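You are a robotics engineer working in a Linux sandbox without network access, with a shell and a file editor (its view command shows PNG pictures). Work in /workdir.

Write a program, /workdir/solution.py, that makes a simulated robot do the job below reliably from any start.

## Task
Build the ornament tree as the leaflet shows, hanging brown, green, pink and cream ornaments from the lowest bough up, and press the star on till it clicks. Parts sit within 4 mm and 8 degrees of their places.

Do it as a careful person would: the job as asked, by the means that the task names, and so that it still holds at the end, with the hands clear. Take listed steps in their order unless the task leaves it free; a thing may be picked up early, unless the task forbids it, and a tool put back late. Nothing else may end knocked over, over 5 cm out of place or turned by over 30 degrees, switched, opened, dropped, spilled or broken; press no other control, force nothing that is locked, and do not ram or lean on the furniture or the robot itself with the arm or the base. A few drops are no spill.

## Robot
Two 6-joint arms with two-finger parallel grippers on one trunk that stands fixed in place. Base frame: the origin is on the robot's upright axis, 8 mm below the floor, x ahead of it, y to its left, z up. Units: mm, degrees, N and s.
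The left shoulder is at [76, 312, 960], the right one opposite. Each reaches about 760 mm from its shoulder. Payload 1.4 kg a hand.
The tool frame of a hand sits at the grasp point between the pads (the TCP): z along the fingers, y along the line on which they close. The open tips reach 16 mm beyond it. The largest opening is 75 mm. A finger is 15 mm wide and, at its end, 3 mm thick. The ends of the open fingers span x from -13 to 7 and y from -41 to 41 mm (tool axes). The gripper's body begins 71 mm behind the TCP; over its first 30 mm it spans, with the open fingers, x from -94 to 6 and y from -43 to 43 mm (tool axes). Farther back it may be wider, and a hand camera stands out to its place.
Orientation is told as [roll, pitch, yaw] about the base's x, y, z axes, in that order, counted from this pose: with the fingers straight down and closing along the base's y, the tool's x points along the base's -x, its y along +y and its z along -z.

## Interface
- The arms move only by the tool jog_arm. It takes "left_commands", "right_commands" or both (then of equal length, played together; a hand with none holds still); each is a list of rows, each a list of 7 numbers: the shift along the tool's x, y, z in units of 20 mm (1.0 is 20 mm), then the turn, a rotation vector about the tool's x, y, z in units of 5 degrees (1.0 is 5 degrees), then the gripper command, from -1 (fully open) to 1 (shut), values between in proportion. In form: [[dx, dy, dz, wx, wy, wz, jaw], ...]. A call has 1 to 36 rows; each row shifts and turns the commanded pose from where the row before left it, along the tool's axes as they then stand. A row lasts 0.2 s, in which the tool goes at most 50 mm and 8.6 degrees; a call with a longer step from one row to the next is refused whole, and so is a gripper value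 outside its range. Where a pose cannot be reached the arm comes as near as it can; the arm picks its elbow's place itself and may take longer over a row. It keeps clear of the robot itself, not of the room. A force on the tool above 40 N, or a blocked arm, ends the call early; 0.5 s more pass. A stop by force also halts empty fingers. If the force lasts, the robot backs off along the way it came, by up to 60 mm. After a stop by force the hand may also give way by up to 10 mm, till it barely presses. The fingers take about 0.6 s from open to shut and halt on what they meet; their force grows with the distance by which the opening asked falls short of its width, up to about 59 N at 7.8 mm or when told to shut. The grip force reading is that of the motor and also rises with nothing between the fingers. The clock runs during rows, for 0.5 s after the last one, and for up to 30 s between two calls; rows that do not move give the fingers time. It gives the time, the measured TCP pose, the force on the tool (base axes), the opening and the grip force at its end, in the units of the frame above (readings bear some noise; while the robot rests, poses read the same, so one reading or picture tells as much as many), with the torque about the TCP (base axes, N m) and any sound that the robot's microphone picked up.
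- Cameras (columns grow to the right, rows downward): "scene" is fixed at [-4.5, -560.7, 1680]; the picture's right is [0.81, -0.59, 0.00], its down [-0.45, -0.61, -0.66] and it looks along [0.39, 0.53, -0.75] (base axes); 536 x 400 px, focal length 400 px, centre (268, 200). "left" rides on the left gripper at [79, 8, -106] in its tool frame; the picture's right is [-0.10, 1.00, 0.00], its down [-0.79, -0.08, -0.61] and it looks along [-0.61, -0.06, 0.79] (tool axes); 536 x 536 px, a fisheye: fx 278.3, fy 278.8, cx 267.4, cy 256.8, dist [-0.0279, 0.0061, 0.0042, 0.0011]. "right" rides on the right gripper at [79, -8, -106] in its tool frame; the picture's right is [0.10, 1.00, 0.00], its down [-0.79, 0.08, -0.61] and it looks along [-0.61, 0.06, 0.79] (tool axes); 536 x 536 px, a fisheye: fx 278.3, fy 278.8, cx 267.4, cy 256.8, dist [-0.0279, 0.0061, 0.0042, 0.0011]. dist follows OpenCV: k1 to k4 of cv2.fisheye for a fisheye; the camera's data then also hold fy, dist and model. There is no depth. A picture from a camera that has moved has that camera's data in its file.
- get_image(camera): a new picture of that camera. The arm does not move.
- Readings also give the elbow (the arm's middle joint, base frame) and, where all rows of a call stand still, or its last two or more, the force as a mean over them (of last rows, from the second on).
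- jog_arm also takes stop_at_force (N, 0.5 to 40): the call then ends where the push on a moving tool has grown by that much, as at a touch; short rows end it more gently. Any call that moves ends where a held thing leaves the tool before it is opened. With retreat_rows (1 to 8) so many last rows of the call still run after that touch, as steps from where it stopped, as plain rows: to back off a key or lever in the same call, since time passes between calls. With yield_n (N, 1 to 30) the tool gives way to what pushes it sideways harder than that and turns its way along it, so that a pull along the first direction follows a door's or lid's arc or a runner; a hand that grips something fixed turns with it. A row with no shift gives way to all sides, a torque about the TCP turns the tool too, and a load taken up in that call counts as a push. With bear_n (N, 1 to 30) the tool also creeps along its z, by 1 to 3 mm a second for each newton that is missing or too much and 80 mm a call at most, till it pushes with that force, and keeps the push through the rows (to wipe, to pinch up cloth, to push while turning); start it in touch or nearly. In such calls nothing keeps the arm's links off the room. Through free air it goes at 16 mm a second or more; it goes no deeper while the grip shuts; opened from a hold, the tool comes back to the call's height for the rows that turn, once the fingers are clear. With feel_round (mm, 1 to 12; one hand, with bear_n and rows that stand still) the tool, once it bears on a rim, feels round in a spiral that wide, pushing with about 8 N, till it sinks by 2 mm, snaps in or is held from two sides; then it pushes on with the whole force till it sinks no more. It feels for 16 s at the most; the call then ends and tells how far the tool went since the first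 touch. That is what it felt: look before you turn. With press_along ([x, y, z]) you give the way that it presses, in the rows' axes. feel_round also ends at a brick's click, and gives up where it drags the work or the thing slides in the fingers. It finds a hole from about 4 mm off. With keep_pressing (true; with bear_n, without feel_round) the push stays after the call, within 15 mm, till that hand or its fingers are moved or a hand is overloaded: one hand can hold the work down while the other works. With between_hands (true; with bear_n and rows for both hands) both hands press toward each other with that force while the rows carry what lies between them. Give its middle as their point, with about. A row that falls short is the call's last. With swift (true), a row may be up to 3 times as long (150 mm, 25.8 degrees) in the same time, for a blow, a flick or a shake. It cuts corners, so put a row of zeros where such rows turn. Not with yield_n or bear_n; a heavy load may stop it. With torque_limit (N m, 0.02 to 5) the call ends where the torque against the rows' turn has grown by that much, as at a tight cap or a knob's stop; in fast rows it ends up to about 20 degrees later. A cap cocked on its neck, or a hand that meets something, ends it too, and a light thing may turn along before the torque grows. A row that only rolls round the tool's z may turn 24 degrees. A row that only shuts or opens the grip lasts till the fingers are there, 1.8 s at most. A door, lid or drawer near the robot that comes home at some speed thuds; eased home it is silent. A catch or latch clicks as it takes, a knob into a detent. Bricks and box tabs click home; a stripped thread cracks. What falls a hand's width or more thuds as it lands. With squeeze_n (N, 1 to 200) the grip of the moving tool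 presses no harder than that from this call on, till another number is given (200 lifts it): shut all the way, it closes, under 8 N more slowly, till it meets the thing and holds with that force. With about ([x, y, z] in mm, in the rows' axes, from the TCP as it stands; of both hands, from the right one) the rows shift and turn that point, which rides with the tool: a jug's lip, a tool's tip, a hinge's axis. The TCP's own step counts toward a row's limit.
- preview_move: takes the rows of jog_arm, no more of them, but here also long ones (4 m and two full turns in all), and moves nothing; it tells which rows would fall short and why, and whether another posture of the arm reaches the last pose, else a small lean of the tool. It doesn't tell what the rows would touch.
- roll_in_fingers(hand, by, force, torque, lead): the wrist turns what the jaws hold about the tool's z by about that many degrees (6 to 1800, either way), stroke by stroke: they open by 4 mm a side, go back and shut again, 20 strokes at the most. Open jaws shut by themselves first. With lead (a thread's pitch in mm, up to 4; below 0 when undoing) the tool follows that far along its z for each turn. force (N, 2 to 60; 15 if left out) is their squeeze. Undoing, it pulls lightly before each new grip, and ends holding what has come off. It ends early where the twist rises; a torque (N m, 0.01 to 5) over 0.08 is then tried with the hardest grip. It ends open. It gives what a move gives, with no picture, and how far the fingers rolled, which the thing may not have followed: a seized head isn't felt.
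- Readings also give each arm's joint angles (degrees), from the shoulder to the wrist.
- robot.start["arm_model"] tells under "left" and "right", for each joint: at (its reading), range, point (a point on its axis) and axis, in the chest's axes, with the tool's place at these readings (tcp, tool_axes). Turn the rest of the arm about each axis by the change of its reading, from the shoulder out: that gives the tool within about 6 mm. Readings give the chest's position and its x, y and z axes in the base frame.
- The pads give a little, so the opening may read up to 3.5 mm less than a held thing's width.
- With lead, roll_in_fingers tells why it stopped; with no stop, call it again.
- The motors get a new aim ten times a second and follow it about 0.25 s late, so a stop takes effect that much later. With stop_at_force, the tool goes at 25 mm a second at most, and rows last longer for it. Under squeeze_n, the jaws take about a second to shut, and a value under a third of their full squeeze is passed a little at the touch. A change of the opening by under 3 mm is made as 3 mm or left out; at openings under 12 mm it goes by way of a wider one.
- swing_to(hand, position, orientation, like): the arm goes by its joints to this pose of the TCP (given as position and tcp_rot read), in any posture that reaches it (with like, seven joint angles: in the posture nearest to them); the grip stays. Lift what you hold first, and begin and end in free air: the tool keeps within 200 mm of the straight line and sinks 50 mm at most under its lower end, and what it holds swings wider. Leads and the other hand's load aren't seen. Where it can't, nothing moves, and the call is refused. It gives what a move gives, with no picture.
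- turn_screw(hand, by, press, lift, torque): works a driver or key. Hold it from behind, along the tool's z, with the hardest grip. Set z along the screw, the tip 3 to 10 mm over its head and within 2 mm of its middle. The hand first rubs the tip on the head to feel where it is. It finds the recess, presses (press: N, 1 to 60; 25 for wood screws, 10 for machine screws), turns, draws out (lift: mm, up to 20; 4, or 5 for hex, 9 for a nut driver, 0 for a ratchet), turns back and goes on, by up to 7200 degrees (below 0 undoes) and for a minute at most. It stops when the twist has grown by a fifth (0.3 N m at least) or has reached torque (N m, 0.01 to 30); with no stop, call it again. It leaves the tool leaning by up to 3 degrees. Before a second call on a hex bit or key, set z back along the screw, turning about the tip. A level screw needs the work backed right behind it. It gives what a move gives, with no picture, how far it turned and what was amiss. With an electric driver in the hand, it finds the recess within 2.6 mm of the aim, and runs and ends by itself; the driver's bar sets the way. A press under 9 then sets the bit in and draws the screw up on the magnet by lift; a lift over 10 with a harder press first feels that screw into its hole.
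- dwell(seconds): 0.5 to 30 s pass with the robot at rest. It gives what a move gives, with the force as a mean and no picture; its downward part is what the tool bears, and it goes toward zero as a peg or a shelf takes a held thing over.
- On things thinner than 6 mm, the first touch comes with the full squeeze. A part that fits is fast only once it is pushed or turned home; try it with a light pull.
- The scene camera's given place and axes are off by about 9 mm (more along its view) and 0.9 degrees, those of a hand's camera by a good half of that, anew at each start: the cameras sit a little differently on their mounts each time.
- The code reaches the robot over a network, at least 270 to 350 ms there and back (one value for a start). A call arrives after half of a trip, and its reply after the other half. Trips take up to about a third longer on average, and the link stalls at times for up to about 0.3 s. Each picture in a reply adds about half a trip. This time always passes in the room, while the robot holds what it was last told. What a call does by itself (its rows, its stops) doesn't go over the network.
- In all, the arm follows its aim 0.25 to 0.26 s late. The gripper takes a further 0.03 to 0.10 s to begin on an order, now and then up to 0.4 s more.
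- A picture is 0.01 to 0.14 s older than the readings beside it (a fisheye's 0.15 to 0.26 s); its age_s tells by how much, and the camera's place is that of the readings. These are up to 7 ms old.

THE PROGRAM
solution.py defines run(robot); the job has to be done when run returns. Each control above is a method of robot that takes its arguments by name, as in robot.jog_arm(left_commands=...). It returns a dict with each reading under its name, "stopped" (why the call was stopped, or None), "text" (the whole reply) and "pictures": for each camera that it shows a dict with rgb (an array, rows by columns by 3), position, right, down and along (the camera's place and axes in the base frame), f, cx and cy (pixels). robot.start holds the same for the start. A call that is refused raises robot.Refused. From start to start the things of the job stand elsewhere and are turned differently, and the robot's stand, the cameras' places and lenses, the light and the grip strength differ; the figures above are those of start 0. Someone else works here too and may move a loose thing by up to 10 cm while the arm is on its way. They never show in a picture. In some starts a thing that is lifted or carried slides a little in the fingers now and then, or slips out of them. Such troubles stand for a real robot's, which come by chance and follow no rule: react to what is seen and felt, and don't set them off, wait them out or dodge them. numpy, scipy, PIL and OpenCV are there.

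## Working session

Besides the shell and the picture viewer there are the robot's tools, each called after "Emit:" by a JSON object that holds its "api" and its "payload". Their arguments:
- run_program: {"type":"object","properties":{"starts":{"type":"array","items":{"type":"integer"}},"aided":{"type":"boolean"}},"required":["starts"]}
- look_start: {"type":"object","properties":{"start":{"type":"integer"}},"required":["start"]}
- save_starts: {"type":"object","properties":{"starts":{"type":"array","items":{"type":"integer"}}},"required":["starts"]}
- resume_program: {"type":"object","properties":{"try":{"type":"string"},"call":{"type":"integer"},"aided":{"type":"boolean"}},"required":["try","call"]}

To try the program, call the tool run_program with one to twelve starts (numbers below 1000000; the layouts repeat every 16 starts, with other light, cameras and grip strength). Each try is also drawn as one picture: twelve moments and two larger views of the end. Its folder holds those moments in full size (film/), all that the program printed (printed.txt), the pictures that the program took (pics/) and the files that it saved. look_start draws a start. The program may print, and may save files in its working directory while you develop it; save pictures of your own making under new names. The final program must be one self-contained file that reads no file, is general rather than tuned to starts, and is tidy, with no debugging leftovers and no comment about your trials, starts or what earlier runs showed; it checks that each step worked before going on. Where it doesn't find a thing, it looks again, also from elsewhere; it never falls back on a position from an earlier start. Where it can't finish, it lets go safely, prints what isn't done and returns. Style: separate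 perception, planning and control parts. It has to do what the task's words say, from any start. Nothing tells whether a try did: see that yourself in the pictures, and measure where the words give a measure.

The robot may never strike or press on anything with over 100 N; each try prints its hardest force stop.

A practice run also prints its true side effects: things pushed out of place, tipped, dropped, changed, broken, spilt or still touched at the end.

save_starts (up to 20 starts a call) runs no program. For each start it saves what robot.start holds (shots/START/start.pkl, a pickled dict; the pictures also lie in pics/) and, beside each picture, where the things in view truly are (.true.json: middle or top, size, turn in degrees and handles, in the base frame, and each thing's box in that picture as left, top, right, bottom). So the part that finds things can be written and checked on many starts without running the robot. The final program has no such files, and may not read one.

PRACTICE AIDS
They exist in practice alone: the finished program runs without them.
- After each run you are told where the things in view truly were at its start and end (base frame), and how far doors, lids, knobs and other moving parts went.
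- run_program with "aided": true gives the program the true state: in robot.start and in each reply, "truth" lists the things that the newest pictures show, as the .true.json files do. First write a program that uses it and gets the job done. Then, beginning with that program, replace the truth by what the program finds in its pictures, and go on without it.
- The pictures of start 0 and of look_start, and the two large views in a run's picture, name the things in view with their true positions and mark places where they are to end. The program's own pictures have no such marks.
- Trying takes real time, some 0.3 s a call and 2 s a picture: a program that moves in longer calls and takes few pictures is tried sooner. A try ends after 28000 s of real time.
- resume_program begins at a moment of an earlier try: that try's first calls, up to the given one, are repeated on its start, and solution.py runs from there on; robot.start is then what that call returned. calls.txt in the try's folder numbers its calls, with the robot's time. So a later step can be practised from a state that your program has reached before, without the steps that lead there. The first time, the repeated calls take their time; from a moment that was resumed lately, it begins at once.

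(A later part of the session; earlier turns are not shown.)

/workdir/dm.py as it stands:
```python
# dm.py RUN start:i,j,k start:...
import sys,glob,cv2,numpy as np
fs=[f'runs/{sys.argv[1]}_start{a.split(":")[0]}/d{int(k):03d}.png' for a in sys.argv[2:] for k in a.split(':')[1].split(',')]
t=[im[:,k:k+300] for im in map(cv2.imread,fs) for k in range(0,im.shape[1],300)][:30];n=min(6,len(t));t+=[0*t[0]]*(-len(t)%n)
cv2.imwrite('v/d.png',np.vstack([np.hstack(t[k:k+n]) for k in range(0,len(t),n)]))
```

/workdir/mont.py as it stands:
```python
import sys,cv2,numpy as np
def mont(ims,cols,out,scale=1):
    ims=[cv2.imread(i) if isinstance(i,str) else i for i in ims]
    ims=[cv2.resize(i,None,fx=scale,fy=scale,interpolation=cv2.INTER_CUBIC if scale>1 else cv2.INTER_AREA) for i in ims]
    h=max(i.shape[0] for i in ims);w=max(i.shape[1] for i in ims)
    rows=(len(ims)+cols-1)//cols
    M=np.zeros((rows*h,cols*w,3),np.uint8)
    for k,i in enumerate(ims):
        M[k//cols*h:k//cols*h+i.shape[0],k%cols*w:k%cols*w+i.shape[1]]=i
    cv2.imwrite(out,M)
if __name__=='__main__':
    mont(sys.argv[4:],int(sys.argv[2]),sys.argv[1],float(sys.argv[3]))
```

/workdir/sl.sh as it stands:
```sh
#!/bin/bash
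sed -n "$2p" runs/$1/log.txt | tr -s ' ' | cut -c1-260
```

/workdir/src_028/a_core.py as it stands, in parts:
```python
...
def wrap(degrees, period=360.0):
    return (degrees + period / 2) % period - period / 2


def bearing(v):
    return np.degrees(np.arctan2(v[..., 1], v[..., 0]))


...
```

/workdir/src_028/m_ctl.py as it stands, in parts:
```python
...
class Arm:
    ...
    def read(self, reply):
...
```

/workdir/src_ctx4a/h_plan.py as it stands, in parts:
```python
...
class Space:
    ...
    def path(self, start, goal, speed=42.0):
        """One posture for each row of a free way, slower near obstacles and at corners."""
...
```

```bash
cd /workdir; for a in "108 813,906" "67 684,814" "82 432,543"; do set -- $a; echo "### $1"; ./sl.sh 030_start$1 $2 | grep -E "^([A-Z=]|shot| inhand| rivals)" | cut -c1-130; done
```

```text
### 108
===== pink drop 1719.6 332 23:45:01
shot 82 examine 0.72 pink0.65 wood0.67 wire0.79
 rivals [0.69 0.69 0.47 0.48 0.7 0.7 0.46 0.7 ] [ 0.4 1.4 4. -0.5 -0.4 -169.9]
PICK 1 -1.4 0 11.0 [44.] [2. 3. 2.] [ 0.72 -0.69 0.07] [-0.56 -0.63 -0.54]
shot 83 take 0.72 pink0.62 wood0.46 wire0.88
 rivals [0.67] [-2. -0.5 -1.6 -0.4 -0.3 2.5]
ROUTE left 0.0
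 rivals [0.76 0.43 0.39 0.76 0.44] [ 0.1 0.8 -0.2 -2. 8.1 -1.3]
 rivals [0.76 0.76 0.46 0.42] [ 0.4 0.2 0. 0. 0. -0. ]
shot 84 aim_at 0.75 pink0.74 wood0.66 wire0.76 | 0.69 walnut0.53 fir0.71 wood0.81 wire0.79 | 0.72 fir0.62 wire0.89 | 0.70 grey0.73
 inhand [-0.6 0.5 0.6 5.3 0.9 -6.3] discord [-1.2 -1.8 -0. ]
HOVER [-0.9 -0.3 -1.1 2.4 -7.6 0.1]
shot 85 aim_at 0.74 pink0.69 wood0.73 wire0.76 | 0.69 walnut0.53 fir0.71 wood0.83 wire0.77 | 0.70 fir0.58 wire0.92 | 0.65 grey0.67
 inhand [-0.4 -0. 0.4 -1.8 -0.3 -0.8] discord [-0. 2.2 0.3]
HOVER [-0.1 2.7 -0.3 0.4 0.3 -1.4]
REROUTE 1.9
shot 86 confirm 0.71 pink0.87 wood0.57 wire0.53 | 0.65 wood0.71 walnut0.51 fir0.61 wire0.77 | 0.72 fir0.70 wire0.77
 rivals [0.55 0.67 0.57] [1.3 1.6 0.2 1.2 2.9 5. ]
CONFIRM True
===== pink drop 1806.5 347 23:46:29
shot 87 examine 0.68 pink0.59 wood0.67 wire0.75
 rivals [0.67 0.67 0.45 0.48 0.67 0.67 0.44 0.45] [ 0.1 1.2 2.5 -0.3 0.3 -7.2]
PICK -1 -1.4 0 11.0 [44.] [ 3. -0. 2.] [-0.1 -0.99 -0.03] [-0.78 0.1 -0.61]
shot 88 take 0.61 pink0.49 wood0.60 wire0.73
 rivals [0.61] [ 1.2 -2.2 -1.2 0.8 0.1 -0.6]
ROUTE right 0.0
 rivals [0.68 0.32 0.69 0.53 0.27] [-0.1 -0.4 -0.4 0.1 2.3 1.1]
 rivals [0.69 0.68 0.53 0.69] [ 0.1 0. -0. 0.1 -0.1 -0.2]
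shot 89 aim_at 0.71 pink0.78 wood0.50 wire0.71 | 0.75 wood0.63 walnut0.78 fir0.73 wire0.84 | 0.48 fir0.41 wire0.64 | 0.62 grey0.64
 inhand [-0.3 -0. 0.8 -2.5 0.7 0.9] discord [0.5 3.2 0.2]
HOVER [ 0.7 2.7 1.5 0.2 -2.7 -1.1]
shot 90 aim_at 0.71 pink0.75 wood0.57 wire0.71 | 0.77 wood0.66 walnut0.80 fir0.74 wire0.85 | 0.52 fir0.49 wire0.57 | 0.59 grey0.61
 inhand [-0.2 0.1 0.2 0.2 -0.3 0.3] discord [0.2 0. 0.3]
HOVER [ 1. -0.3 -0.1 -0.5 -0.2 0.2]
shot 91 confirm 0.77 pink0.86 wood0.50 wire0.73 | 0.71 wood0.85 walnut0.68 fir0.65 wire0.75 | 0.71 fir0.68 wire0.81
 rivals [0.71 0.71 0.71] [ 2.1 0. -0.4 -0.8 -2.6 -1.3]
CONFIRM True
### 67
===== pink drop 1396.5 268 23:40:29
shot 72 examine 0.64 pink0.65 wood0.53 wire0.65
 rivals [0.61 0.61 0.42 0.45 0.62 0.61 0.42 0.45] [-0.8 -0.3 2.6 -0.9 -0.3 0.6]
PICK -1 -1.5 0 11.0 [44.] [3. 1. 6.] [ 0.21 -0.98 0.01] [-0.48 -0.11 -0.87]
shot 73 take 0.80 pink0.77 wood0.71 wire0.83
 rivals [0.78] [-0.7 -1.2 2.3 0.8 0.4 1.4]
ROUTE right 0.0
 rivals [0.78 0.33 0.4 0.79 0.75] [-0. 0.1 -0.2 6. -3.8 -1.9]
 rivals [0.79 0.74 0.71 0.78] [ 0. 0.1 0. -0. -0. -0. ]
shot 74 aim_at 0.79 pink0.78 wood0.69 wire0.79 | 0.69 wood0.62 walnut0.73 fir0.60 wire0.83 | 0.56 fir0.53 wire0.61 | 0.62 grey0.64
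 inhand [ 0.1 0.2 0.3 -4.9 -2.8 4.6] discord [ 1.4 0.7 -0.5]
HOVER [-2. -4.2 -0.3 -6.4 3.4 1.3]
shot 75 aim_at 0.81 pink0.79 wood0.65 wire0.84 | 0.70 wood0.60 walnut0.77 fir0.59 wire0.85 | 0.51 fir0.43 wire0.67 | 0.60 grey0.62
 inhand [ 0.3 -0.1 -0.3 -0.1 -0.1 -0.4] discord [-1.5 0.6 0. ]
HOVER [-1.4 1.7 0.3 0.1 0. -0.2]
shot 76 confirm 0.71 pink0.86 wood0.54 wire0.56 | 0.67 wood0.79 walnut0.60 fir0.60 wire0.74 | 0.81 fir0.82 wire0.76
 rivals [0.67 0.66 0.67] [-2. 0.9 0.6 -4.6 1.3 -6.3]
CONFIRM True
===== pink drop 1488.4 285 23:42:24
shot 77 examine 0.68 pink0.56 wood0.68 wire0.78
 rivals [0.67 0.67 0.41 0.61 0.67 0.68 0.41 0.67] [ -1.4 0.8 6.1 0.3 0.1 179.8]
PICK -1 -5.9 0 11.0 [44.] [1. 2. 2.] [ 0.91 -0.4 0.01] [-0.29 -0.67 -0.68]
shot 78 take 0.84 pink0.83 wood0.56 wire0.89
 rivals [0.78] [ 0.3 -0.5 -1.2 -0.3 -0.3 1. ]
PASS -5.9 [44.] [-0. 0. -2.] [-0.17 -0.99 -0.02] [ 0.16 -0.05 0.99]
 rivals [0.76 0.76 0.76 0.55 0.76] [-3.4 2.7 1.3 8. 10.6 -1.2]
 rivals [0.76 0.76 0.53 0.76] [-0.5 -0.1 -0.6 0. 0. 0. ]
shot 79 hand_over 0.71 pink0.74 wood0.83 wire0.61 | 0.63 grey0.64
 inhand [ 3.5 -0.9 2.2 -1.4 3.2 12.6] discord [-1.9 3.1 -1.7]
shot 80 hand_over 0.77 pink0.79 wood0.81 wire0.69 | 0.30 grey0.30
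 inhand [ 1.2 0.4 -1.9 -1.3 1.3 -0.1] discord [-1.5 -2.1 1.4]
PASS -3.4 [44.] [-0. -6. 1.] [-1. 0.04 0.02] [ 0.04 1. -0.09]
 rivals [0.87 0.87 0.45 0.5 0.87] [-1. 0.4 0.2 3.3 1.9 2.3]
 rivals [0.87 0.48 0.48 0.87] [-0. 0.1 -0.2 -0. -0. 0. ]
shot 81 hand_over 0.89 pink0.84 wood0.81 wire0.93 | 0.64 grey0.65
 inhand [-0.9 -0.1 -0.3 4.2 1.6 -1.3] discord [ 3. -2.3 1.4]
shot 82 hand_over 0.83 pink0.79 wood0.63 wire0.88 | 0.68 grey0.70
 inhand [ 0.2 0.1 -0.2 0.3 -0.2 1.3] discord [-0.5 -0.6 -0.7]
ROUTE right 0.0
 rivals [0.8 0.8 0.25 0.81 0.31] [-0.1 -0.5 1.4 -2.2 0.6 2.8]
 rivals [0.8 0.8 0.8 0.8] [ 0.1 -0. 0. -0.1 0. -0.1]
shot 83 aim_at 0.78 pink0.79 wood0.73 wire0.76 | 0.64 wood0.87 walnut0.43 fir0.45 wire0.72 | 0.63 fir0.60 wire0.86 | 0.60 grey0.62
 inhand [-2.1 -0.1 0.4 -2.7 0.4 -0.4] discord [-2.8 3.2 -0.7]
HOVER [-4. 3.3 -2.7 -0. -0.3 -2.8]
shot 84 aim_at 0.78 pink0.81 wood0.68 wire0.77 | 0.59 wood0.87 walnut0.37 fir0.37 wire0.69 | 0.67 fir0.63 wire0.86 | 0.65 grey0.67
 inhand [-0.2 -0. 0.1 0. -0.3 -0. ] discord [ 0.2 -0.3 0.4]
HOVER [ 0.7 -1.2 2.8 -0.3 0.2 -0.3]
shot 85 confirm 0.77 pink0.83 wood0.70 wire0.70 | 0.78 wood0.87 walnut0.74 fir0.77 wire0.72 | 0.91 fir0.94 wire0.83
 rivals [0.75 0.75 0.7 ] [-0.2 -1.1 0.9 -1.1 0.2 -2.6]
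CONFIRM True
### 82
===== green ball 946.5 204 23:30:34
shot 43 examine 0.68 green0.70 wood0.69 wire0.65
 rivals [0.68 0.68 0.44 0.68 0.68 0.68 0.46 0.67] [-0. 1.8 3. -1.1 -0.5 1.3]
PICK 1 -1.4 0 11.0 [44.] [-3. 2. 4.] [0.52 0.85 0.04] [ 0.59 -0.32 -0.74]
shot 44 take 0.75 green0.80 wood0.55 wire0.72
 rivals [0.7] [-2.6 -2.1 0.1 -0. 0.5 -0.8]
ROUTE left 0.0
 rivals [0.77 0.77 0.36 0.65 0.41] [ 0.8 -0.2 -0.4 0.2 0.3 2.7]
 rivals [0.77 0.77 0.54 0.77] [ 0.1 0.1 0. 0. -0. 0. ]
shot 45 aim_at 0.68 green0.43 wood0.66 wire0.85 | 0.78 walnut0.70 fir0.82 wood0.82 wire0.79 | 0.78 fir0.76 wire0.81 | 0.67 grey0.6
 inhand [-2.5 1. 2.4 -2.2 1.2 -0.2] discord [ 1.1 -3.2 -1.2]
HOVER [-0.4 1.7 -0.3 -1.9 -0.4 -1.6]
shot 46 aim_at 0.70 green0.43 wood0.65 wire0.89 | 0.78 walnut0.69 fir0.83 wood0.82 wire0.74 | 0.77 fir0.73 wire0.85 | 0.65 grey0.6
 inhand [ 0.2 0. -0.2 -0.5 0.3 -0.5] discord [0.2 1.4 0. ]
HOVER [ 0.3 0.6 1. -0.4 -0.2 -1. ]
shot 47 confirm 0.79 green0.90 wood0.53 wire0.70 | 0.70 wood0.88 walnut0.62 fir0.53 wire0.87 | 0.47 fir0.47 wire0.44
 rivals [0.73 0.73 0.73] [-3.2 1.2 0.5 -3.7 0.1 -3.2]
CONFIRM True
===== green ball 1031.2 215 23:32:02
shot 48 examine 0.52 green0.22 wood0.73 wire0.83
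 rivals [0.57 0.58 0.55 0.57 0.57 0.57 0.32 0.58] [ 2.6 3.8 -4.3 -6.5 -6. -3.4]
PICK -1 -3.8 0 11.0 [44.] [ 5. -1. -3.] [ 0.11 0.99 -0.07] [-0.9 0.13 0.42]
shot 49 take 0.48 green0.09 wood0.65 wire0.84
 rivals [0.51] [ 1.4 -1.3 0.6 -0.1 0.1 -0.4]
PASS -3.2 [44.] [-1. 4. 2.] [-0.71 0.03 -0.7 ] [ 0.35 -0.85 -0.39]
 rivals [0.73 0.73 0.73 0.71 0.73] [ 0.3 1.2 0.1 3.1 -1.6 0.1]
 rivals [0.73 0.72 0.68 0.73] [-0. 0. 0. 0.1 -0.1 0.2]
shot 50 hand_over 0.71 green0.67 wood0.63 wire0.75 | 0.76 grey0.78
 inhand [-1.3 -0.1 3.9 -2.7 -1.8 -1.2] discord [ 4.8 -0.3 -2.5]
shot 51 hand_over 0.79 green0.72 wood0.62 wire0.87 | 0.34 grey0.35
 inhand [ 0.3 0. -1.4 6. 1. 3. ] discord [-2.6 -3.8 2. ]
ROUTE left 0.0
 rivals [0.7 0.44 0.7 0.51 0.44] [ 2. -1.5 -2.5 -1.3 -2.9 0.2]
 rivals [0.7 0.7 0.55 0.6 ] [-0.2 -0. -0.2 -0. 0. 0.2]
shot 52 aim_at 0.71 green0.81 wood0.63 wire0.61 | 0.79 walnut0.78 fir0.59 wood0.89 | 0.69 fir0.64 wire0.88 | 0.57 grey0.59
 inhand [-1.9 0.3 3.3 2.3 0.6 1.5] discord [ 1.7 -3.3 1.4]
HOVER [ 0.3 -2.1 9.5 -0.3 1.6 -1.4]
shot 53 aim_at 0.66 green0.80 wood0.66 wire0.51 | 0.73 wood0.84 walnut0.79 fir0.46 wire0.65 | 0.67 fir0.61 wire0.89 | 0.46 grey0.4
 inhand [ 0.1 -0.1 -0.1 -0.9 0.8 1.2] discord [-0.3 1. 0. ]
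HOVER [-0.1 -0.5 -0.8 -0.3 0.2 1.5]
shot 54 confirm 0.76 green0.91 wood0.54 wire0.60 | 0.68 wood0.69 walnut0.67 fir0.65 wire0.71 | 0.75 fir0.71 wire0.87
 rivals [0.7 0.7 0.7] [-2. 1.2 0.1 3.5 0.6 -6.9]
CONFIRM True
```

```bash
cd /workdir; ./sl.sh 030_start108 840,860 | cut -c1-140;  ./sl.sh 030_start108 890,903 | cut -c1-140; python3 dm.py 030 108:84,85,86,90,91 67:74,75,76 82:52,53,54
```

```text
 limb 0.84 [ 0.1 0.1 -0. 0.1 0.5 -0.2]
HOVER [-0.9 -0.3 -1.1 2.4 -7.6 0.1]
 1782 l n4 [546.6 284.7 897.4] lead [ 2.7 0.2 -2.5 -0.1 -0.2 -0.2] F [-2. -2. 0.] w 39.5 
shot 85 aim_at 0.74 pink0.69 wood0.73 wire0.76 | 0.69 walnut0.53 fir0.71 wood0.83 wire0.77 | 0.70 fir0.58 wire0.92 | 0.65 grey0.67
 inhand [-0.4 -0. 0.4 -1.8 -0.3 -0.8] discord [-0. 2.2 0.3]
 limb 0.7 [ 0.2 0. -0.1 0. 0. -0. ]
 limb 0.83 [ 0.1 -0.1 0. 0.2 0.5 0.1]
HOVER [-0.1 2.7 -0.3 0.4 0.3 -1.4]
REROUTE 1.9
 1788 l n5 [536.8 264.9 892.8] lead [ 3. -0.1 -2.2 0. -0.2 0. ] F [-5. -1. -0.] w 39.5 
 1789 l n4 [537. 263. 880.7] lead [ 2.7 0.6 -1.8 0.2 -0.2 -0.3] F [ 5. 3. -1.] w 39.5 
 1790 l n1 [535.9 262.9 880.4] lead [ 3.8 0.7 -1.4 -0. -0. -0.2] F [2. 2. 1.] w 54.7 
 1794 l n12 [518.7 336.3 928.5] lead [ 2.4 0.9 -3. -0.1 -0.1 -0.1] F [-6. -4. -1.] w 54.7 
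 1799 r n24 [ 223.2 -431.9 1101.6] lead [-0.3 -0.7 -0.6 0. 0.4 0.1] F [ 1. -0. 0.] w 23.2 
 1802 l n9 [481.6 248.2 976.9] lead [ 2. -1.9 -1.1 -0.4 -0.3 -0.1] F [2. 3. 0.] w 54.7 
 trip 3 0 top 1107.0 
 1806 l n16 [595.3 332.4 964.7] lead [ 4. -0.6 -3.2 -0.1 -0.4 -0.3] F [-1. -0. 0.] w 54.7 
 limb 0.65 [-0. 0.2 0.1 0. -0. -0. ]
 limb 0.73 [-0. -0. 0.2 -2. 1. -0. ]
shot 86 confirm 0.71 pink0.87 wood0.57 wire0.53 | 0.65 wood0.71 walnut0.51 fir0.61 wire0.77 | 0.72 fir0.70 wire0.77
 rivals [0.55 0.67 0.57] [1.3 1.6 0.2 1.2 2.9 5. ]
 inhand [-0.2 0.1 0.2 0.2 -0.3 0.3] discord [0.2 0. 0.3]
 limb 0.76 [-0.2 0.1 0.1 0. -0. 0. ]
 limb 0.64 [ 0.3 -0.1 0.4 -1.8 1. -0. ]
HOVER [ 1. -0.3 -0.1 -0.5 -0.2 0.2]
 1860 r n6 [492.6 122.9 900.6] lead [ 1.3 -0.4 -1.6 -0.4 0.1 -0.3] F [-4. -3. -0.] w 40.3 
 1862 r n6 [489.5 124.6 884.1] lead [ 2.5 -0.7 -0.8 0. -0.2 -0.1] F [-3. -4. -1.] w 40.3 
 1863 r n1 [489.8 124.3 884.1] lead [ 2.2 -0.4 -0.8 -0. -0.2 -0.1] F [-1. -0. 0.] w 55.5 
 1867 r n14 [445.5 58.1 948.9] lead [ 2.2 -2.4 0.5 -0.3 -0.2 0. ] F [ 2. 1. -0.] w 55.5 
 1872 r n20 [ 223.5 -431.3 1100. ] lead [ 1.2 -1.4 0. 0. 0.1 -0.1] F [1. 0. 1.] w 55.5 
 1874 l n10 [451.4 163.2 963.9] lead [ 2.6 -0.5 -2.3 -0.3 -0.1 0.1] F [ 1. -1. 1.] w 54.7 
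 trip 3 0 top 964.0 
 1879 l n18 [398.3 110.6 899. ] lead [ 3.3 -0.2 -2.1 -0.3 -0.6 0.2] F [-1. 1. 0.] w 54.7 
 limb 0.73 [-0.4 0.1 0.1 -0. -0. 0. ]
 limb 0.73 [-0.1 0.1 0.3 -0.2 0.3 -0.7]
```

View /workdir/v/d.png

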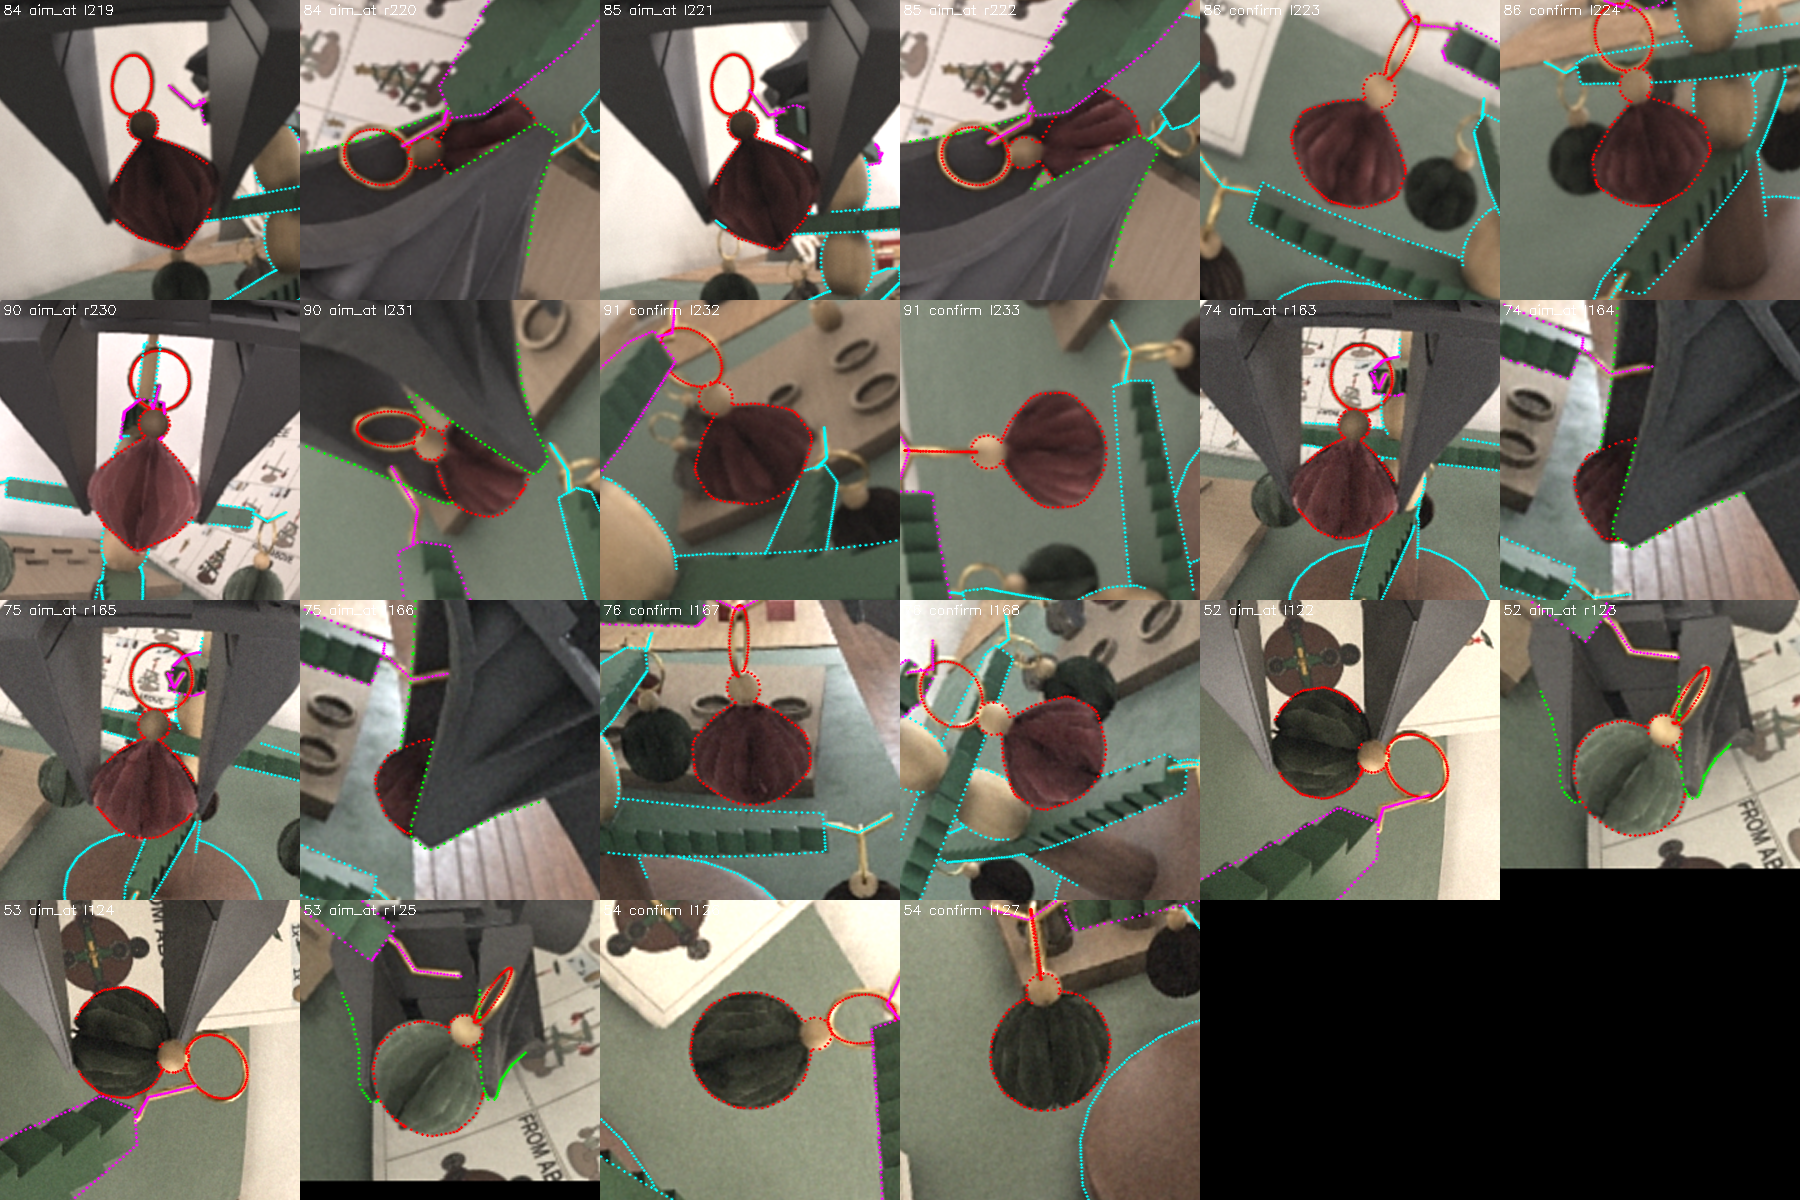

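```bash
cd /workdir; sed -n 1,60p dev.py | cut -c1-220; ./sl.sh 030_start108 905,1320 | grep -E "^([A-Z=!]|shot .* confirm)|rivals \[[0-9. ]{12,15}\]" | cut -c1-110 | grep -v HOVER
```

```text
import os
os.environ['OMP_NUM_THREADS']='1';os.environ['OPENBLAS_NUM_THREADS']='1'
import time,glob,pickle,json,sys
for _f in sorted(glob.glob('/workdir/src/[a-z]_*.py')): exec(compile(open(_f).read(),_f,'exec'))
np.set_printoptions(precision=2,suppress=True,linewidth=170)
from mont import mont
def rpy_pose(p,r): return frame(p,Rotation.from_euler('xyz',r,degrees=True).as_matrix()@np.diag([-1.,1,-1]))
def mounts(s):
    d=pickle.load(open(f'/workdir/shots/{s}/start.pkl','rb'))
    return {h:inverse(rpy_pose(d[h+'_position'],d[h+'_tcp_rot']))@stated_camera(d['pictures'][h]) for h in HANDS}
def crop(p,c,half,scale,pts=None,flip=True,gain=1):
    u=p.project(np.asarray(c,float)) if len(c)==3 else np.asarray(c,float);s=-scale if flip else scale;W=round(2*half*scale)
    M=np.array([[s,0,W/2-s*u[0]],[0,s,W/2-s*u[1]]]);im=cv2.warpAffine(cv2.convertScaleAbs(p.rgb[...,::-1],alpha=gain),M,(W,W),flags=cv2.INTER_CUBIC)
    for k,P in enumerate(pts or []):
        P=np.atleast_2d(P);uv=p.project(P) if P.shape[-1]==3 else P
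        for x in uv*s+M[:,2]:
            if abs(x).max()<1e4: cv2.circle(im,tuple(int(v) for v in np.round(x*4)),4,[(0,0,255),(255,255,0),(255,0,255),(0,255,0)][k%4],-1,cv2.LINE_AA,2)
    return im
def pics(path):
    out=[]
    for d in pickle.load(open(path,'rb')) if isinstance(path,str) else path:
        p=Picture.__new__(Picture);p.__dict__.update(d);out.append(p)
    return out
def ortho(p,origin,ax,ay,xr,yr,res=0.25,grid=10,gain=1):
    xs=np.arange(xr[0],xr[1],res);ys=np.arange(yr[1],yr[0],-res)
    uv=p.project(np.asarray(origin,float)+xs[None,:,None]*ax+ys[:,None,None]*ay).astype(np.float32)
    im=cv2.remap(cv2.convertScaleAbs(p.rgb[...,::-1],alpha=gain),uv,None,cv2.INTER_CUBIC)
    if grid:
        for x in range(int(np.ceil(xr[0]/grid))*grid,int(xr[1]),grid):
            for y in range(int(np.ceil(yr[0]/grid))*grid,int(yr[1]),grid):
                cv2.circle(im,(int(round((x-xr[0])/res)),int(round((yr[1]-y)/res))),2 if x%(5*grid)==0 and y%(5*grid)==0 else 1,(0,0,255) if x==0 or y==0 else (255,255,0),-1)
    return im
def cal(s):
    P,E,L=pickle.load(open(f'/workdir/cal/{s}.pkl','rb'));return pics(P),{h:ArmModel(h,E[h]) for h in HANDS},L

def show(gs,p,half=None,size=300,c=None,gain=1.3):
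    g=gs[0];c=g.pose[:3,3] if c is None else c;h=(half or 45)*278/norm(c-p.eye)
    return crop(p,c,h,size/2/h,[apply(g.pose,m[1]) for g in gs for m in visible_marks(g,gs,p)],gain=gain)
def truth(s):
    T={}
    for f in glob.glob(f'/workdir/shots/{s}/pics/*.true.json'):
        for t in json.load(open(f))['things']: T[(t['name'],*t['centre'])]=t
    return list(T.values())
def true_places(s,kind,T):
    t=truth(s);st=[x for x in t if 'stand' in x['name']][0];d=T[:3,3]-np.add(st['centre'],[0,0,112.5])
    w=kind.name.split();return [(x['centre']+d,x['yaw'],x['tilt']) for x in t if all(a in x['name'].split() for a in w) and (kind is not TRUNK or 'turned' in x['name'])]
def world(s): return pickle.load(open(f'/workdir/cal/w{s}.pkl','rb'))
def edges(b):
    if b.cylinder: return apply(b.pose,circle(b.half[0],16)+b.half[2]*EZ)
    c=mirrored(b.half);return apply(b.pose,np.concatenate([np.linspace(p,q,30) for p,q in itertools.combinations(c,2) if (p!=q).sum()==1]))
def snapped(s):
    W=world(s)
    for p in W.loose:
        if p.kind.family=='bough' or angle(p.pose[:3,2],EZ)<8: p.pose=frame([*p.place[:2],W.height+18+{'bough':14,'bead':17.5,'trunk':32.5,'ornament':22}[p.kind.family]])@turn(EZ,bearing(p.pose[:3,0]))
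    K={k.name:k for k in KIT}
    for p in W.loose: p.kind=K[p.kind.name]
    return W

KINDS={k.name:k for k in KIT}
def P(run,k): return pics(f'/workdir/runs/{run}/p{k}.pkl')[0]
 rivals [0.71 0.71 0.71] [ 2.1 0. -0.4 -0.8 -2.6 -1.3]
CONFIRM True
===== bead 1879.3 359 23:47:34
PICK 1 -1.6 0 11.0 [31.] [-2. -5. 3.] [-0.92 0.4 0. ] [ 0.34 0.78 -0.53]
ROUTE left 0.0
 rivals [0.88 0.88 0.88] [ 0. 0.1 -0. 0.1 0. 2.9]
ENTRY [ -0.1 0.6 -13. -0.3 -0.6 -0.9]
SEAT [ 0.1 -0.5 4.7 -0.2 0.1 -0.1]
shot 97 confirm 0.90 wood0.92 | 0.74 wood0.75 walnut0.80 fir0.69 wire0.80
CONFIRM True
===== shortest bough 1977.2 376 23:49:24
PICK 1 -6.0 0 11.0 [25.] [ 9. 0. 12.] [0. 1. 0.] [-0.62 0. -0.78]
PASS -4.0 [12.] [-27. -2. 0.] [ 0. -0. -1.] [ 0.11 0.99 -0. ]
ROUTE right 0.0
ENTRY [-0.2 0.5 -9.1 -0.1 -0.1 0.5]
SEAT [-0.2 0.3 3.7 -0. -0. -0.2]
shot 106 confirm 0.79 fir0.73 wire0.89 | 0.74 wood0.72 walnut0.81 fir0.71 wire0.72
CONFIRM True
===== cream drop 2122.8 399 23:53:00
PICK 1 -1.6 0 11.0 [44.] [3. 1. 3.] [ 0.35 -0.94 0.04] [-0.72 -0.3 -0.63]
ROUTE left 0.0
shot 111 confirm 0.63 cream0.57 wood0.66 wire0.66 | 0.72 wood0.81 walnut0.70 fir0.66 wire0.80 | 0.88 fir0.89 w
 rivals [0.63 0.63 0.63] [-2.3 0.3 1.1 4.7 -1.4 -2.9]
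CONFIRM True
===== cream drop 2211.0 414 23:54:52
PICK -1 -5.6 0 11.0 [44.] [-0. 5. 4.] [ 1. 0.08 -0. ] [ 0.06 -0.74 -0.67]
PASS -4.7 [44.] [-1. -0. -2.] [ 0.16 -0.99 -0.02] [0.51 0.07 0.86]
PASS -2.9 [44.] [-1. 3. 0.] [0.98 0.2 0.03] [ 0.2 -0.98 -0.05]
ROUTE right 0.0
shot 120 confirm 0.68 cream0.74 wood0.70 wire0.57 | 0.63 wood0.79 walnut0.06 fir0.55 wire0.69 | 0.90 fir0.93 w
 rivals [0.67 0.67 0.67] [ 0.3 0.1 0.4 1.7 -2.1 -4. ]
CONFIRM True
===== star 2357.3 434 23:58:04
PICK 1 -4.9 0 11.0 [20.] [ 0. 12. -39.] [ 1. -0.02 0. ] [-0.02 -1. -0.04]
!!2397 l n1 {'squeeze_n': 200.0} [441.1 340.4 783.6] lead [0. 0. 0. 0. 0. 0.] F [-3. -1. 3.] w 24.3 stopped in
ROUTE left 0.0
REROUTE None
PASS -3.8 [10.] [-6. 0. 8.] [0. 1. 0.] [ 0.99 0. -0.16]
ROUTE right 0.0
ENTRY [-0.3 -0.5 -3.4 0.7 -0.6 0. ]
Trying again: the star did not go onto the post.
ENTRY [ 0.6 -0.2 -9. 0.2 0.2 0.6]
!!2520 r n3 [ 523.1 192.2 1034.1] lead [ -8. -11.1 -45.2 -6.5 7. -0.5] F [-1. -0. 9.] w 9.1 heard: snap
PRESS [ 0.9 -0.2 0.1 0.1 -0.2 0. ]
shot 133 confirm 0.87 gold0.88 | 0.63 wood0.79 fir0.60 wire0.57 walnut0.66
CONFIRM True
shot 134 confirm 0.65 brown0.91 wood0.60 wire0.32 | 0.59 walnut0.64 wood0.71 fir0.52 gold0.73 wire0.43 | 0.75 
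 rivals [0.61 0.62 0.59] [ 0.5 -0.5 -1.6 -1.3 -2.9 8.7]
CONFIRM True
shot 135 confirm 0.71 brown0.92 wood0.78 wire0.42 | 0.59 walnut0.64 wood0.71 fir0.52 gold0.75 wire0.43 | 0.75 
 rivals [0.71 0.7 0.7 ] [ 1.3 0.3 -2.1 -2. -1.6 5.8]
CONFIRM True
shot 136 confirm 0.71 green0.72 wood0.68 wire0.70 | 0.64 walnut0.63 fir0.61 wood0.74 gold0.74 wire0.53 | 0.65 
 rivals [0.69 0.7 0.7 ] [-0.5 0.2 -0.4 4.1 -0.7 0.2]
CONFIRM True
shot 137 confirm 0.64 green0.87 wood0.54 wire0.11 | 0.64 walnut0.63 fir0.61 wood0.74 gold0.74 wire0.54 | 0.64 
 rivals [0.52 0.54 0.49] [ 0.6 0.8 -1. 6.6 0.5 14.8]
CONFIRM True
shot 138 confirm 0.71 pink0.85 wood0.83 wire0.49 | 0.65 walnut0.63 fir0.64 wood0.74 gold0.73 wire0.54 | 0.67 f
 rivals [0.71 0.72 0.71] [ 1.7 -0.7 -1.1 1. 3. 2. ]
CONFIRM True
shot 139 confirm 0.61 pink0.79 wood0.70 wire0.37 | 0.65 walnut0.63 fir0.64 wood0.74 gold0.73 wire0.54 | 0.67 f
 rivals [0.62 0.62 0.61] [ 1.7 -1. -1.2 -1.1 -2.4 -3. ]
CONFIRM True
shot 140 confirm 0.61 cream0.72 wood0.67 wire0.45 | 0.68 walnut0.63 fir0.64 wood0.74 gold0.73 wire0.68 | 0.68 
 rivals [0.61 0.61 0.61] [-0.9 0.9 0.7 4.5 -1.5 3. ]
CONFIRM True
shot 141 confirm 0.56 cream0.83 wood0.50 wire0.34 | 0.68 walnut0.63 fir0.65 wood0.74 gold0.74 wire0.68 | 0.68 
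 rivals [0.56 0.51 0.54] [-1. 1.1 0.4 6.6 2.6 -5.7]
CONFIRM True
The tree is complete.
```

```bash
cd /workdir; sed -n 60,90p dev.py | cut -c1-250; cat > t57.py <<'EOF'
exec(open('dev.py').read())
for run in sys.argv[1:]:
    print(run)
    for k in range(1,18):
        f=f'runs/{run}/w{k}.pkl'
        if not os.path.exists(f): continue
        w=pickle.load(open(f,'rb'));S=w['stand']
        print(k,S[:3,3].round(1),'%.1f'%wrap(bearing(S[:3,0]),90),[('%.1f'%wrap(bearing((S@p)[:3,0]),90)) for n,p in w['built'] if 'bough' in n])
EOF
python3 t57.py 030_start67 030_start72 030_start108
```

```text
def P(run,k): return pics(f'/workdir/runs/{run}/p{k}.pkl')[0]
def pairs(run):
    """(holder picture, other picture) taken one after the other"""
    n=len(glob.glob(f'/workdir/runs/{run}/p[0-9]*.pkl'));A=[P(run,k) for k in range(22,n)];k=0
    while k<len(A)-1:
        a,b=A[k],A[k+1]
        if a.load and not b.load and a.hand!=b.hand and norm(b.eye-a.tool[:3,3])<300 and angle(a.tool[:3,3]-b.eye,b.pose[:3,2])<60: yield a,b;k+=1
        k+=1
def spot_of(a):
    if len(a.load)>2: return a.load[2]
    return inverse(a.load[1])[:3,3]*{'bough':EX,'trunk':EZ,'star':EZ}.get(KINDS[a.load[0]].family,0)
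def survey_pics(run,n=18):
    A=[P(run,k) for k in range(n)]
    for p in A:
        for k in ('free','colours','likeness'): vars(p).pop(k,None)
    return A
def W_of(run,k):
    w=pickle.load(open(f'/workdir/runs/{run}/w{k}.pkl','rb'));W=World.__new__(World);W.stand=w['stand'];W.height=w['height'];W.mirages=[]
    mk=lambda ds:[Block(**d) for d in ds];W.fixtures,W.boards=map(mk,w['blocks']);W.table,W.leaflet=W.fixtures[:2]
    W.loose=[Part(KINDS[n],p) for n,p in w['loose']];W.stages=leaflet_stages();S=list(itertools.chain(*W.stages));W.built={}
    for n,p in w['built']: W.built[min((s for s in S if s.kind.name==n),key=lambda s:norm((s.way[-1]-p)[:3,3]))]=Part(KINDS[n],p)
    return W
def fingers(p): return np.concatenate([along_line(apply(p.tool,(FINGERTIP+p.opening/2*EY)*[1,s,1]),1.5)[0] for s in (1,-1)])
def marks(gs,p): return [apply(g.pose,m[1]) for g in gs for m in visible_marks(g,gs,p)]
_P=P
def P(run,k):
    p=_P(run,k)
    for n in ('free','colours','likeness'): vars(p).pop(n,None)
    if int(run[:3])<=18:
        d=frame([1.2,0,-.7]);p.tool=p.tool@d
        if getattr(p,'load',None): p.load=(p.load[0],inverse(d)@p.load[1],*p.load[2:])
030_start67
1 [441.7  12.6 978.3] -18.9 []
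2 [443.5  12.  977.3] -18.4 ['-17.4']
3 [444.   10.6 977.8] -18.3 ['-17.4']
4 [442.6  13.9 977. ] -18.0 ['-15.2']
5 [446.3  11.1 977.8] -17.9 ['-15.1']
6 [445.6  11.3 977.5] -18.7 ['-15.9', '-18.0']
7 [443.3  14.  976.8] -18.8 ['-16.1', '-17.9']
8 [445.5  11.7 978.2] -18.4 ['-15.6', '-18.0']
9 [445.5  13.2 977.7] -18.7 ['-15.9', '-18.3']
10 [445.3  14.7 977.2] -19.4 ['-16.7', '-19.1', '-19.0']
11 [444.7   9.9 977.9] -19.8 ['-17.0', '-19.4', '-18.9']
12 [441.6  14.1 975.9] -19.6 ['-16.8', '-19.2', '-18.7']
13 [445.7  11.8 978.1] -19.6 ['-16.8', '-19.2', '-18.7']
14 [443.2   9.5 977.2] -21.0 ['-18.3', '-20.7', '-20.2', '-20.8']
15 [442.6  11.1 976.2] -20.9 ['-18.1', '-20.5', '-20.0', '-20.7']
16 [445.2  11.4 977.8] -20.0 ['-17.3', '-19.7', '-19.2', '-19.6']
17 [444.1   8.4 977. ] -20.7 ['-17.8', '-20.5', '-17.9', '-20.3']
030_start72
1 [341.4 217.3 988.3] 11.3 []
2 [340.  220.6 987.5] 10.4 ['7.7']
3 [339.9 215.2 986.6] 10.4 ['8.2']
4 [339.8 218.6 987.6] 9.2 ['7.5']
5 [340.4 221.9 986.7] 9.0 ['7.3']
6 [339.8 217.7 986.6] 7.6 ['5.9', '7.9']
7 [340.7 215.9 985.3] 7.2 ['5.5', '8.0']
8 [339.2 216.5 986.3] 8.0 ['6.4', '8.2']
9 [340.8 217.2 986.2] 7.4 ['5.7', '7.6']
10 [340.3 215.  987.2] 6.7 ['5.0', '6.8', '7.2']
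11 [339.8 216.3 986.8] 6.7 ['5.0', '6.9', '6.7']
12 [340.3 216.  988. ] 6.7 ['5.1', '6.9', '6.7']
13 [340.9 217.  985.8] 6.6 ['4.9', '6.7', '6.5']
14 [340.3 217.2 985.6] 5.5 ['3.8', '5.6', '5.4', '6.5']
15 [340.2 216.5 986.4] 5.6 ['3.9', '5.8', '5.6', '5.7']
16 [340.5 217.5 986.3] 5.4 ['3.7', '5.6', '5.4', '5.8']
17 [340.8 214.9 986. ] 5.9 ['4.6', '6.1', '6.7', '6.2']
030_start108
1 [516.  193.5 983.8] -20.5 []
2 [520.5 195.9 984.4] -21.4 ['-19.6']
3 [521.9 192.8 985. ] -21.1 ['-19.7']
4 [520.7 192.8 985.1] -20.2 ['-19.7']
5 [523.7 194.9 983.7] -20.4 ['-19.9']
6 [521.  195.3 984.7] -21.8 ['-21.3', '-21.2']
7 [520.7 194.7 985.3] -21.5 ['-21.1', '-21.2']
8 [520.9 194.6 984.2] -21.8 ['-21.3', '-21.4']
9 [521.4 195.9 984. ] -22.0 ['-21.5', '-21.6']
10 [520.7 194.  984.5] -22.9 ['-22.5', '-22.5', '-22.5']
11 [520.6 193.4 984.9] -23.0 ['-22.5', '-22.6', '-22.7']
12 [520.8 194.  984.7] -22.8 ['-22.3', '-22.4', '-23.1']
13 [520.6 193.6 984.9] -23.1 ['-22.6', '-22.7', '-23.4']
14 [520.8 193.2 983.8] -22.7 ['-22.2', '-22.3', '-23.0', '-22.6']
15 [522.1 194.7 985. ] -22.6 ['-22.1', '-22.1', '-22.8', '-22.5']
16 [520.6 194.3 984.4] -24.3 ['-23.8', '-23.9', '-24.6', '-23.0']
17 [523.5 193.5 984.2] -23.9 ['-22.3', '-22.4', '-24.6', '-22.6']
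```

```bash
cd /workdir; ./sl.sh 030_start72 215,520 | grep -v -E "^ (rivals|limb|inhand|trip)" | sed -E 's/lead \[[^]]*\]//' | cut -c1-120 | awk '{print NR+0": "$0}' | grep -E "=====|ROUTE|HOVER|CONFIRM|Trying|NOWAY|PICK|PASS|shot" | cut -c1-120
```

```text
1: CONFIRM True
2: ===== brown ball 504.4 142 23:22:42
6: shot 21 examine 0.90 brown0.89 wood0.71 wire0.93
7: PICK -1 -4.0 0 11.0 [44.] [ 1. 5. -1.] [ 0.59 -0.04 0.8 ] [-0.28 -0.95 0.16]
11: shot 22 take 0.83 brown0.86 wood0.33 wire0.87
16: ROUTE right 2.7
19: shot 23 aim_at 0.85 brown0.86 wood0.67 wire0.85 | 0.59 walnut0.48 wood0.75 | 0.76 fir0.73 wire0.91 | 0.38 grey0.39
20: HOVER [-5.3 -2.2 -4.8 6.4 -2.5 -5.8]
21: REROUTE None
22: PASS -2.6 [44.] [ 2. -5. 4.] [ 0.74 -0.22 -0.64] [-0.28 0.76 -0.59]
27: shot 24 hand_over 0.85 brown0.88 wood0.62 wire0.82 | 0.83 grey0.85
29: shot 25 hand_over 0.87 brown0.89 wood0.66 wire0.87 | 0.68 grey0.70
36: ROUTE left 0.0
40: shot 26 aim_at 0.77 brown0.79 wood0.73 wire0.74 | 0.80 walnut0.78 wood0.86 | 0.73 fir0.69 wire0.87 | 0.61 grey0.63
41: HOVER [-0.7 2.2 -2.3 -3.5 -0.1 -0.8]
43: shot 27 aim_at 0.74 brown0.77 wood0.77 wire0.69 | 0.78 walnut0.75 wood0.88 | 0.75 fir0.71 wire0.86 | 0.56 grey0.57
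44: HOVER [ 0.5 2.1 0.9 0.7 0.4 -0.5]
52: shot 28 confirm 0.83 brown0.93 wood0.61 wire0.75 | 0.70 walnut0.58 wood0.94 | 0.73 fir0.72 wire0.78
53: CONFIRM True
54: ===== brown ball 642.2 161 23:25:14
58: shot 29 examine 0.59 brown0.71 wood0.53 wire0.44
59: PICK 1 -4.8 0 11.0 [44.] [-3. 1. 2.] [ 0.22 0.98 -0. ] [ 0.78 -0.18 -0.6 ]
64: shot 30 take 0.66 brown0.54 wood0.62 wire0.78
70: PASS -4.4 [44.] [-0. 0. -3.] [-1. 0.04 0.01] [ 0.01 -0.11 0.99]
75: shot 31 hand_over 0.62 brown0.74 wood0.36 wire0.57 | 0.67 grey0.68
77: shot 32 hand_over 0.68 brown0.62 wood0.43 wire0.79 | 0.71 grey0.72
83: PASS -2.6 [44.] [1. 1. 6.] [ 0.1 -0.99 0.07] [-0.14 -0.08 -0.99]
88: shot 33 hand_over 0.78 brown0.77 wire0.78 wood0.63 | 0.56 grey0.57
91: shot 34 hand_over 0.73 brown0.68 wire0.81 wood0.54 | 0.31 grey0.32
98: ROUTE left 0.0
100: NOWAY 1 [[31.4, 17.9, 118.3, -74.3, 37.5, 39.2], [34.4, -0.2, 147.0, 31.9, 100.0, 47.7]] [43. 8.]
101: Trying again: found no free way for the arm.
105: shot 35 hold_out 0.82 brown0.76 wood0.73 wire0.88 | 0.55 grey0.56
106: NOWAY -1 [[30.4, -39.1, 151.7, 11.5, 99.0, 51.2], [87.8, 13.8, 114.5, -13.7, 129.0, -26.4]] [18. 25.]
111: shot 36 square_up 0.86 wood0.90 walnut0.78 fir0.89 wire0.82
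112: ===== brown ball 790.5 210 23:29:21
113: ROUTE left 1.5
115: NOWAY 1 [[51.5, 13.9, 114.3, 10.2, 108.3, 60.1], [34.4, 15.8, 133.0, 47.0, 104.7, 51.7]] [45. 8.]
116: Trying again: found no free way for the arm.
120: shot 37 hold_out 0.78 brown0.70 wood0.58 wire0.93 | 0.79 grey0.80
126: shot 38 square_up 0.81 wood0.90 walnut0.72 fir0.86 wire0.85
127: ===== brown ball 863.4 234 23:31:02
128: ROUTE left 1.5
134: shot 39 aim_at 0.58 brown0.42 wood0.62 wire0.69 | 0.62 walnut0.62 | 0.39 fir0.49 wire0.25 | 0.42 grey0.44
135: HOVER [-4.3 -0.7 0. -1.6 1.6 2. ]
137: shot 40 aim_at 0.55 brown0.34 wood0.68 wire0.69 | 0.64 walnut0.64 wood0.62 | 0.38 fir0.53 wire0.14 | 0.37 grey0.38
138: Trying again: the place of the brown ball is not to be seen.
141: NOWAY 1 [[32.9, 15.3, 133.8, 46.6, 102.8, 50.8], [53.9, 51.3, 60.6, 56.6, 122.5, -62.7]] [ 8. 45.]
142: Trying again: found no free way for the arm.
144: NOWAY 1 [[32.9, 15.3, 133.8, 46.6, 102.8, 50.8], [-0.5, 49.1, 73.5, 62.8, 98.6, 8.2]] [ 8. 40.]
145: Trying again: found no free way for the arm.
147: NOWAY 1 [[32.9, 15.3, 133.8, 46.6, 102.8, 50.8], [40.3, 29.6, 106.6, 35.6, 91.8, -83.0]] [ 8. 40.]
148: Trying again: found no free way for the arm.
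150: NOWAY 1 [[32.9, 15.3, 133.8, 46.6, 102.8, 50.8], [-19.4, 30.2, 106.4, 54.3, 90.1, 86.3]] [ 8. 40.]
151: Trying again: found no free way for the arm.
158: ===== brown ball 1023.9 293 23:34:37
161: shot 41 examine 0.70 brown0.74 wood0.62 wire0.65
162: PICK 1 -4.6 0 11.0 [44.] [1. 1. 6.] [ 0.1 -0.99 0.07] [-0.14 -0.08 -0.99]
165: shot 42 take 0.73 brown0.68 wood0.73 wire0.74
170: ROUTE left 0.0
171: NOWAY 1 [[-9.9, 31.7, 100.9, 47.4, 99.2, 57.0], [32.1, -1.6, 147.5, 32.6, 98.0, 44.8]] [17. 8.]
172: Trying again: found no free way for the arm.
177: shot 43 hold_out 0.69 brown0.78 wood0.63 wire0.60 | 0.75 grey0.76
183: shot 44 square_up 0.76 wood0.86 walnut0.68 fir0.85 wire0.82
184: ===== brown ball 1066.7 325 23:36:40
185: ROUTE left 0.0
191: shot 45 aim_at 0.43 brown0.19 wood0.65 wire0.56 | 0.54 walnut0.55 | 0.21 fir0.19 wire0.24 | 0.15 grey0.15
192: HOVER [-2.1 0.8 -2.7 -0.4 -0.3 -3.5]
194: shot 46 aim_at 0.42 brown0.18 wood0.58 wire0.59 | 0.51 walnut0.52 wood0.00 | 0.17 fir0.07 wire0.36 | 0.09 grey0.09
195: HOVER [-0.4 -1. -0.3 0.1 0.5 0.5]
203: shot 47 confirm 0.66 brown0.71 wood0.71 wire0.57 | 0.78 walnut0.78 wood0.75 | 0.79 fir0.80 wire0.71
204: CONFIRM True
205: ===== bead 1181.9 341 23:38:07
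209: shot 48 examine 0.82 wood0.77 hole0.91
210: PICK -1 -1.7 0 11.0 [31.] [-5. -2. 4.] [-0.45 0.89 0. ] [ 0.75 0.38 -0.54]
```

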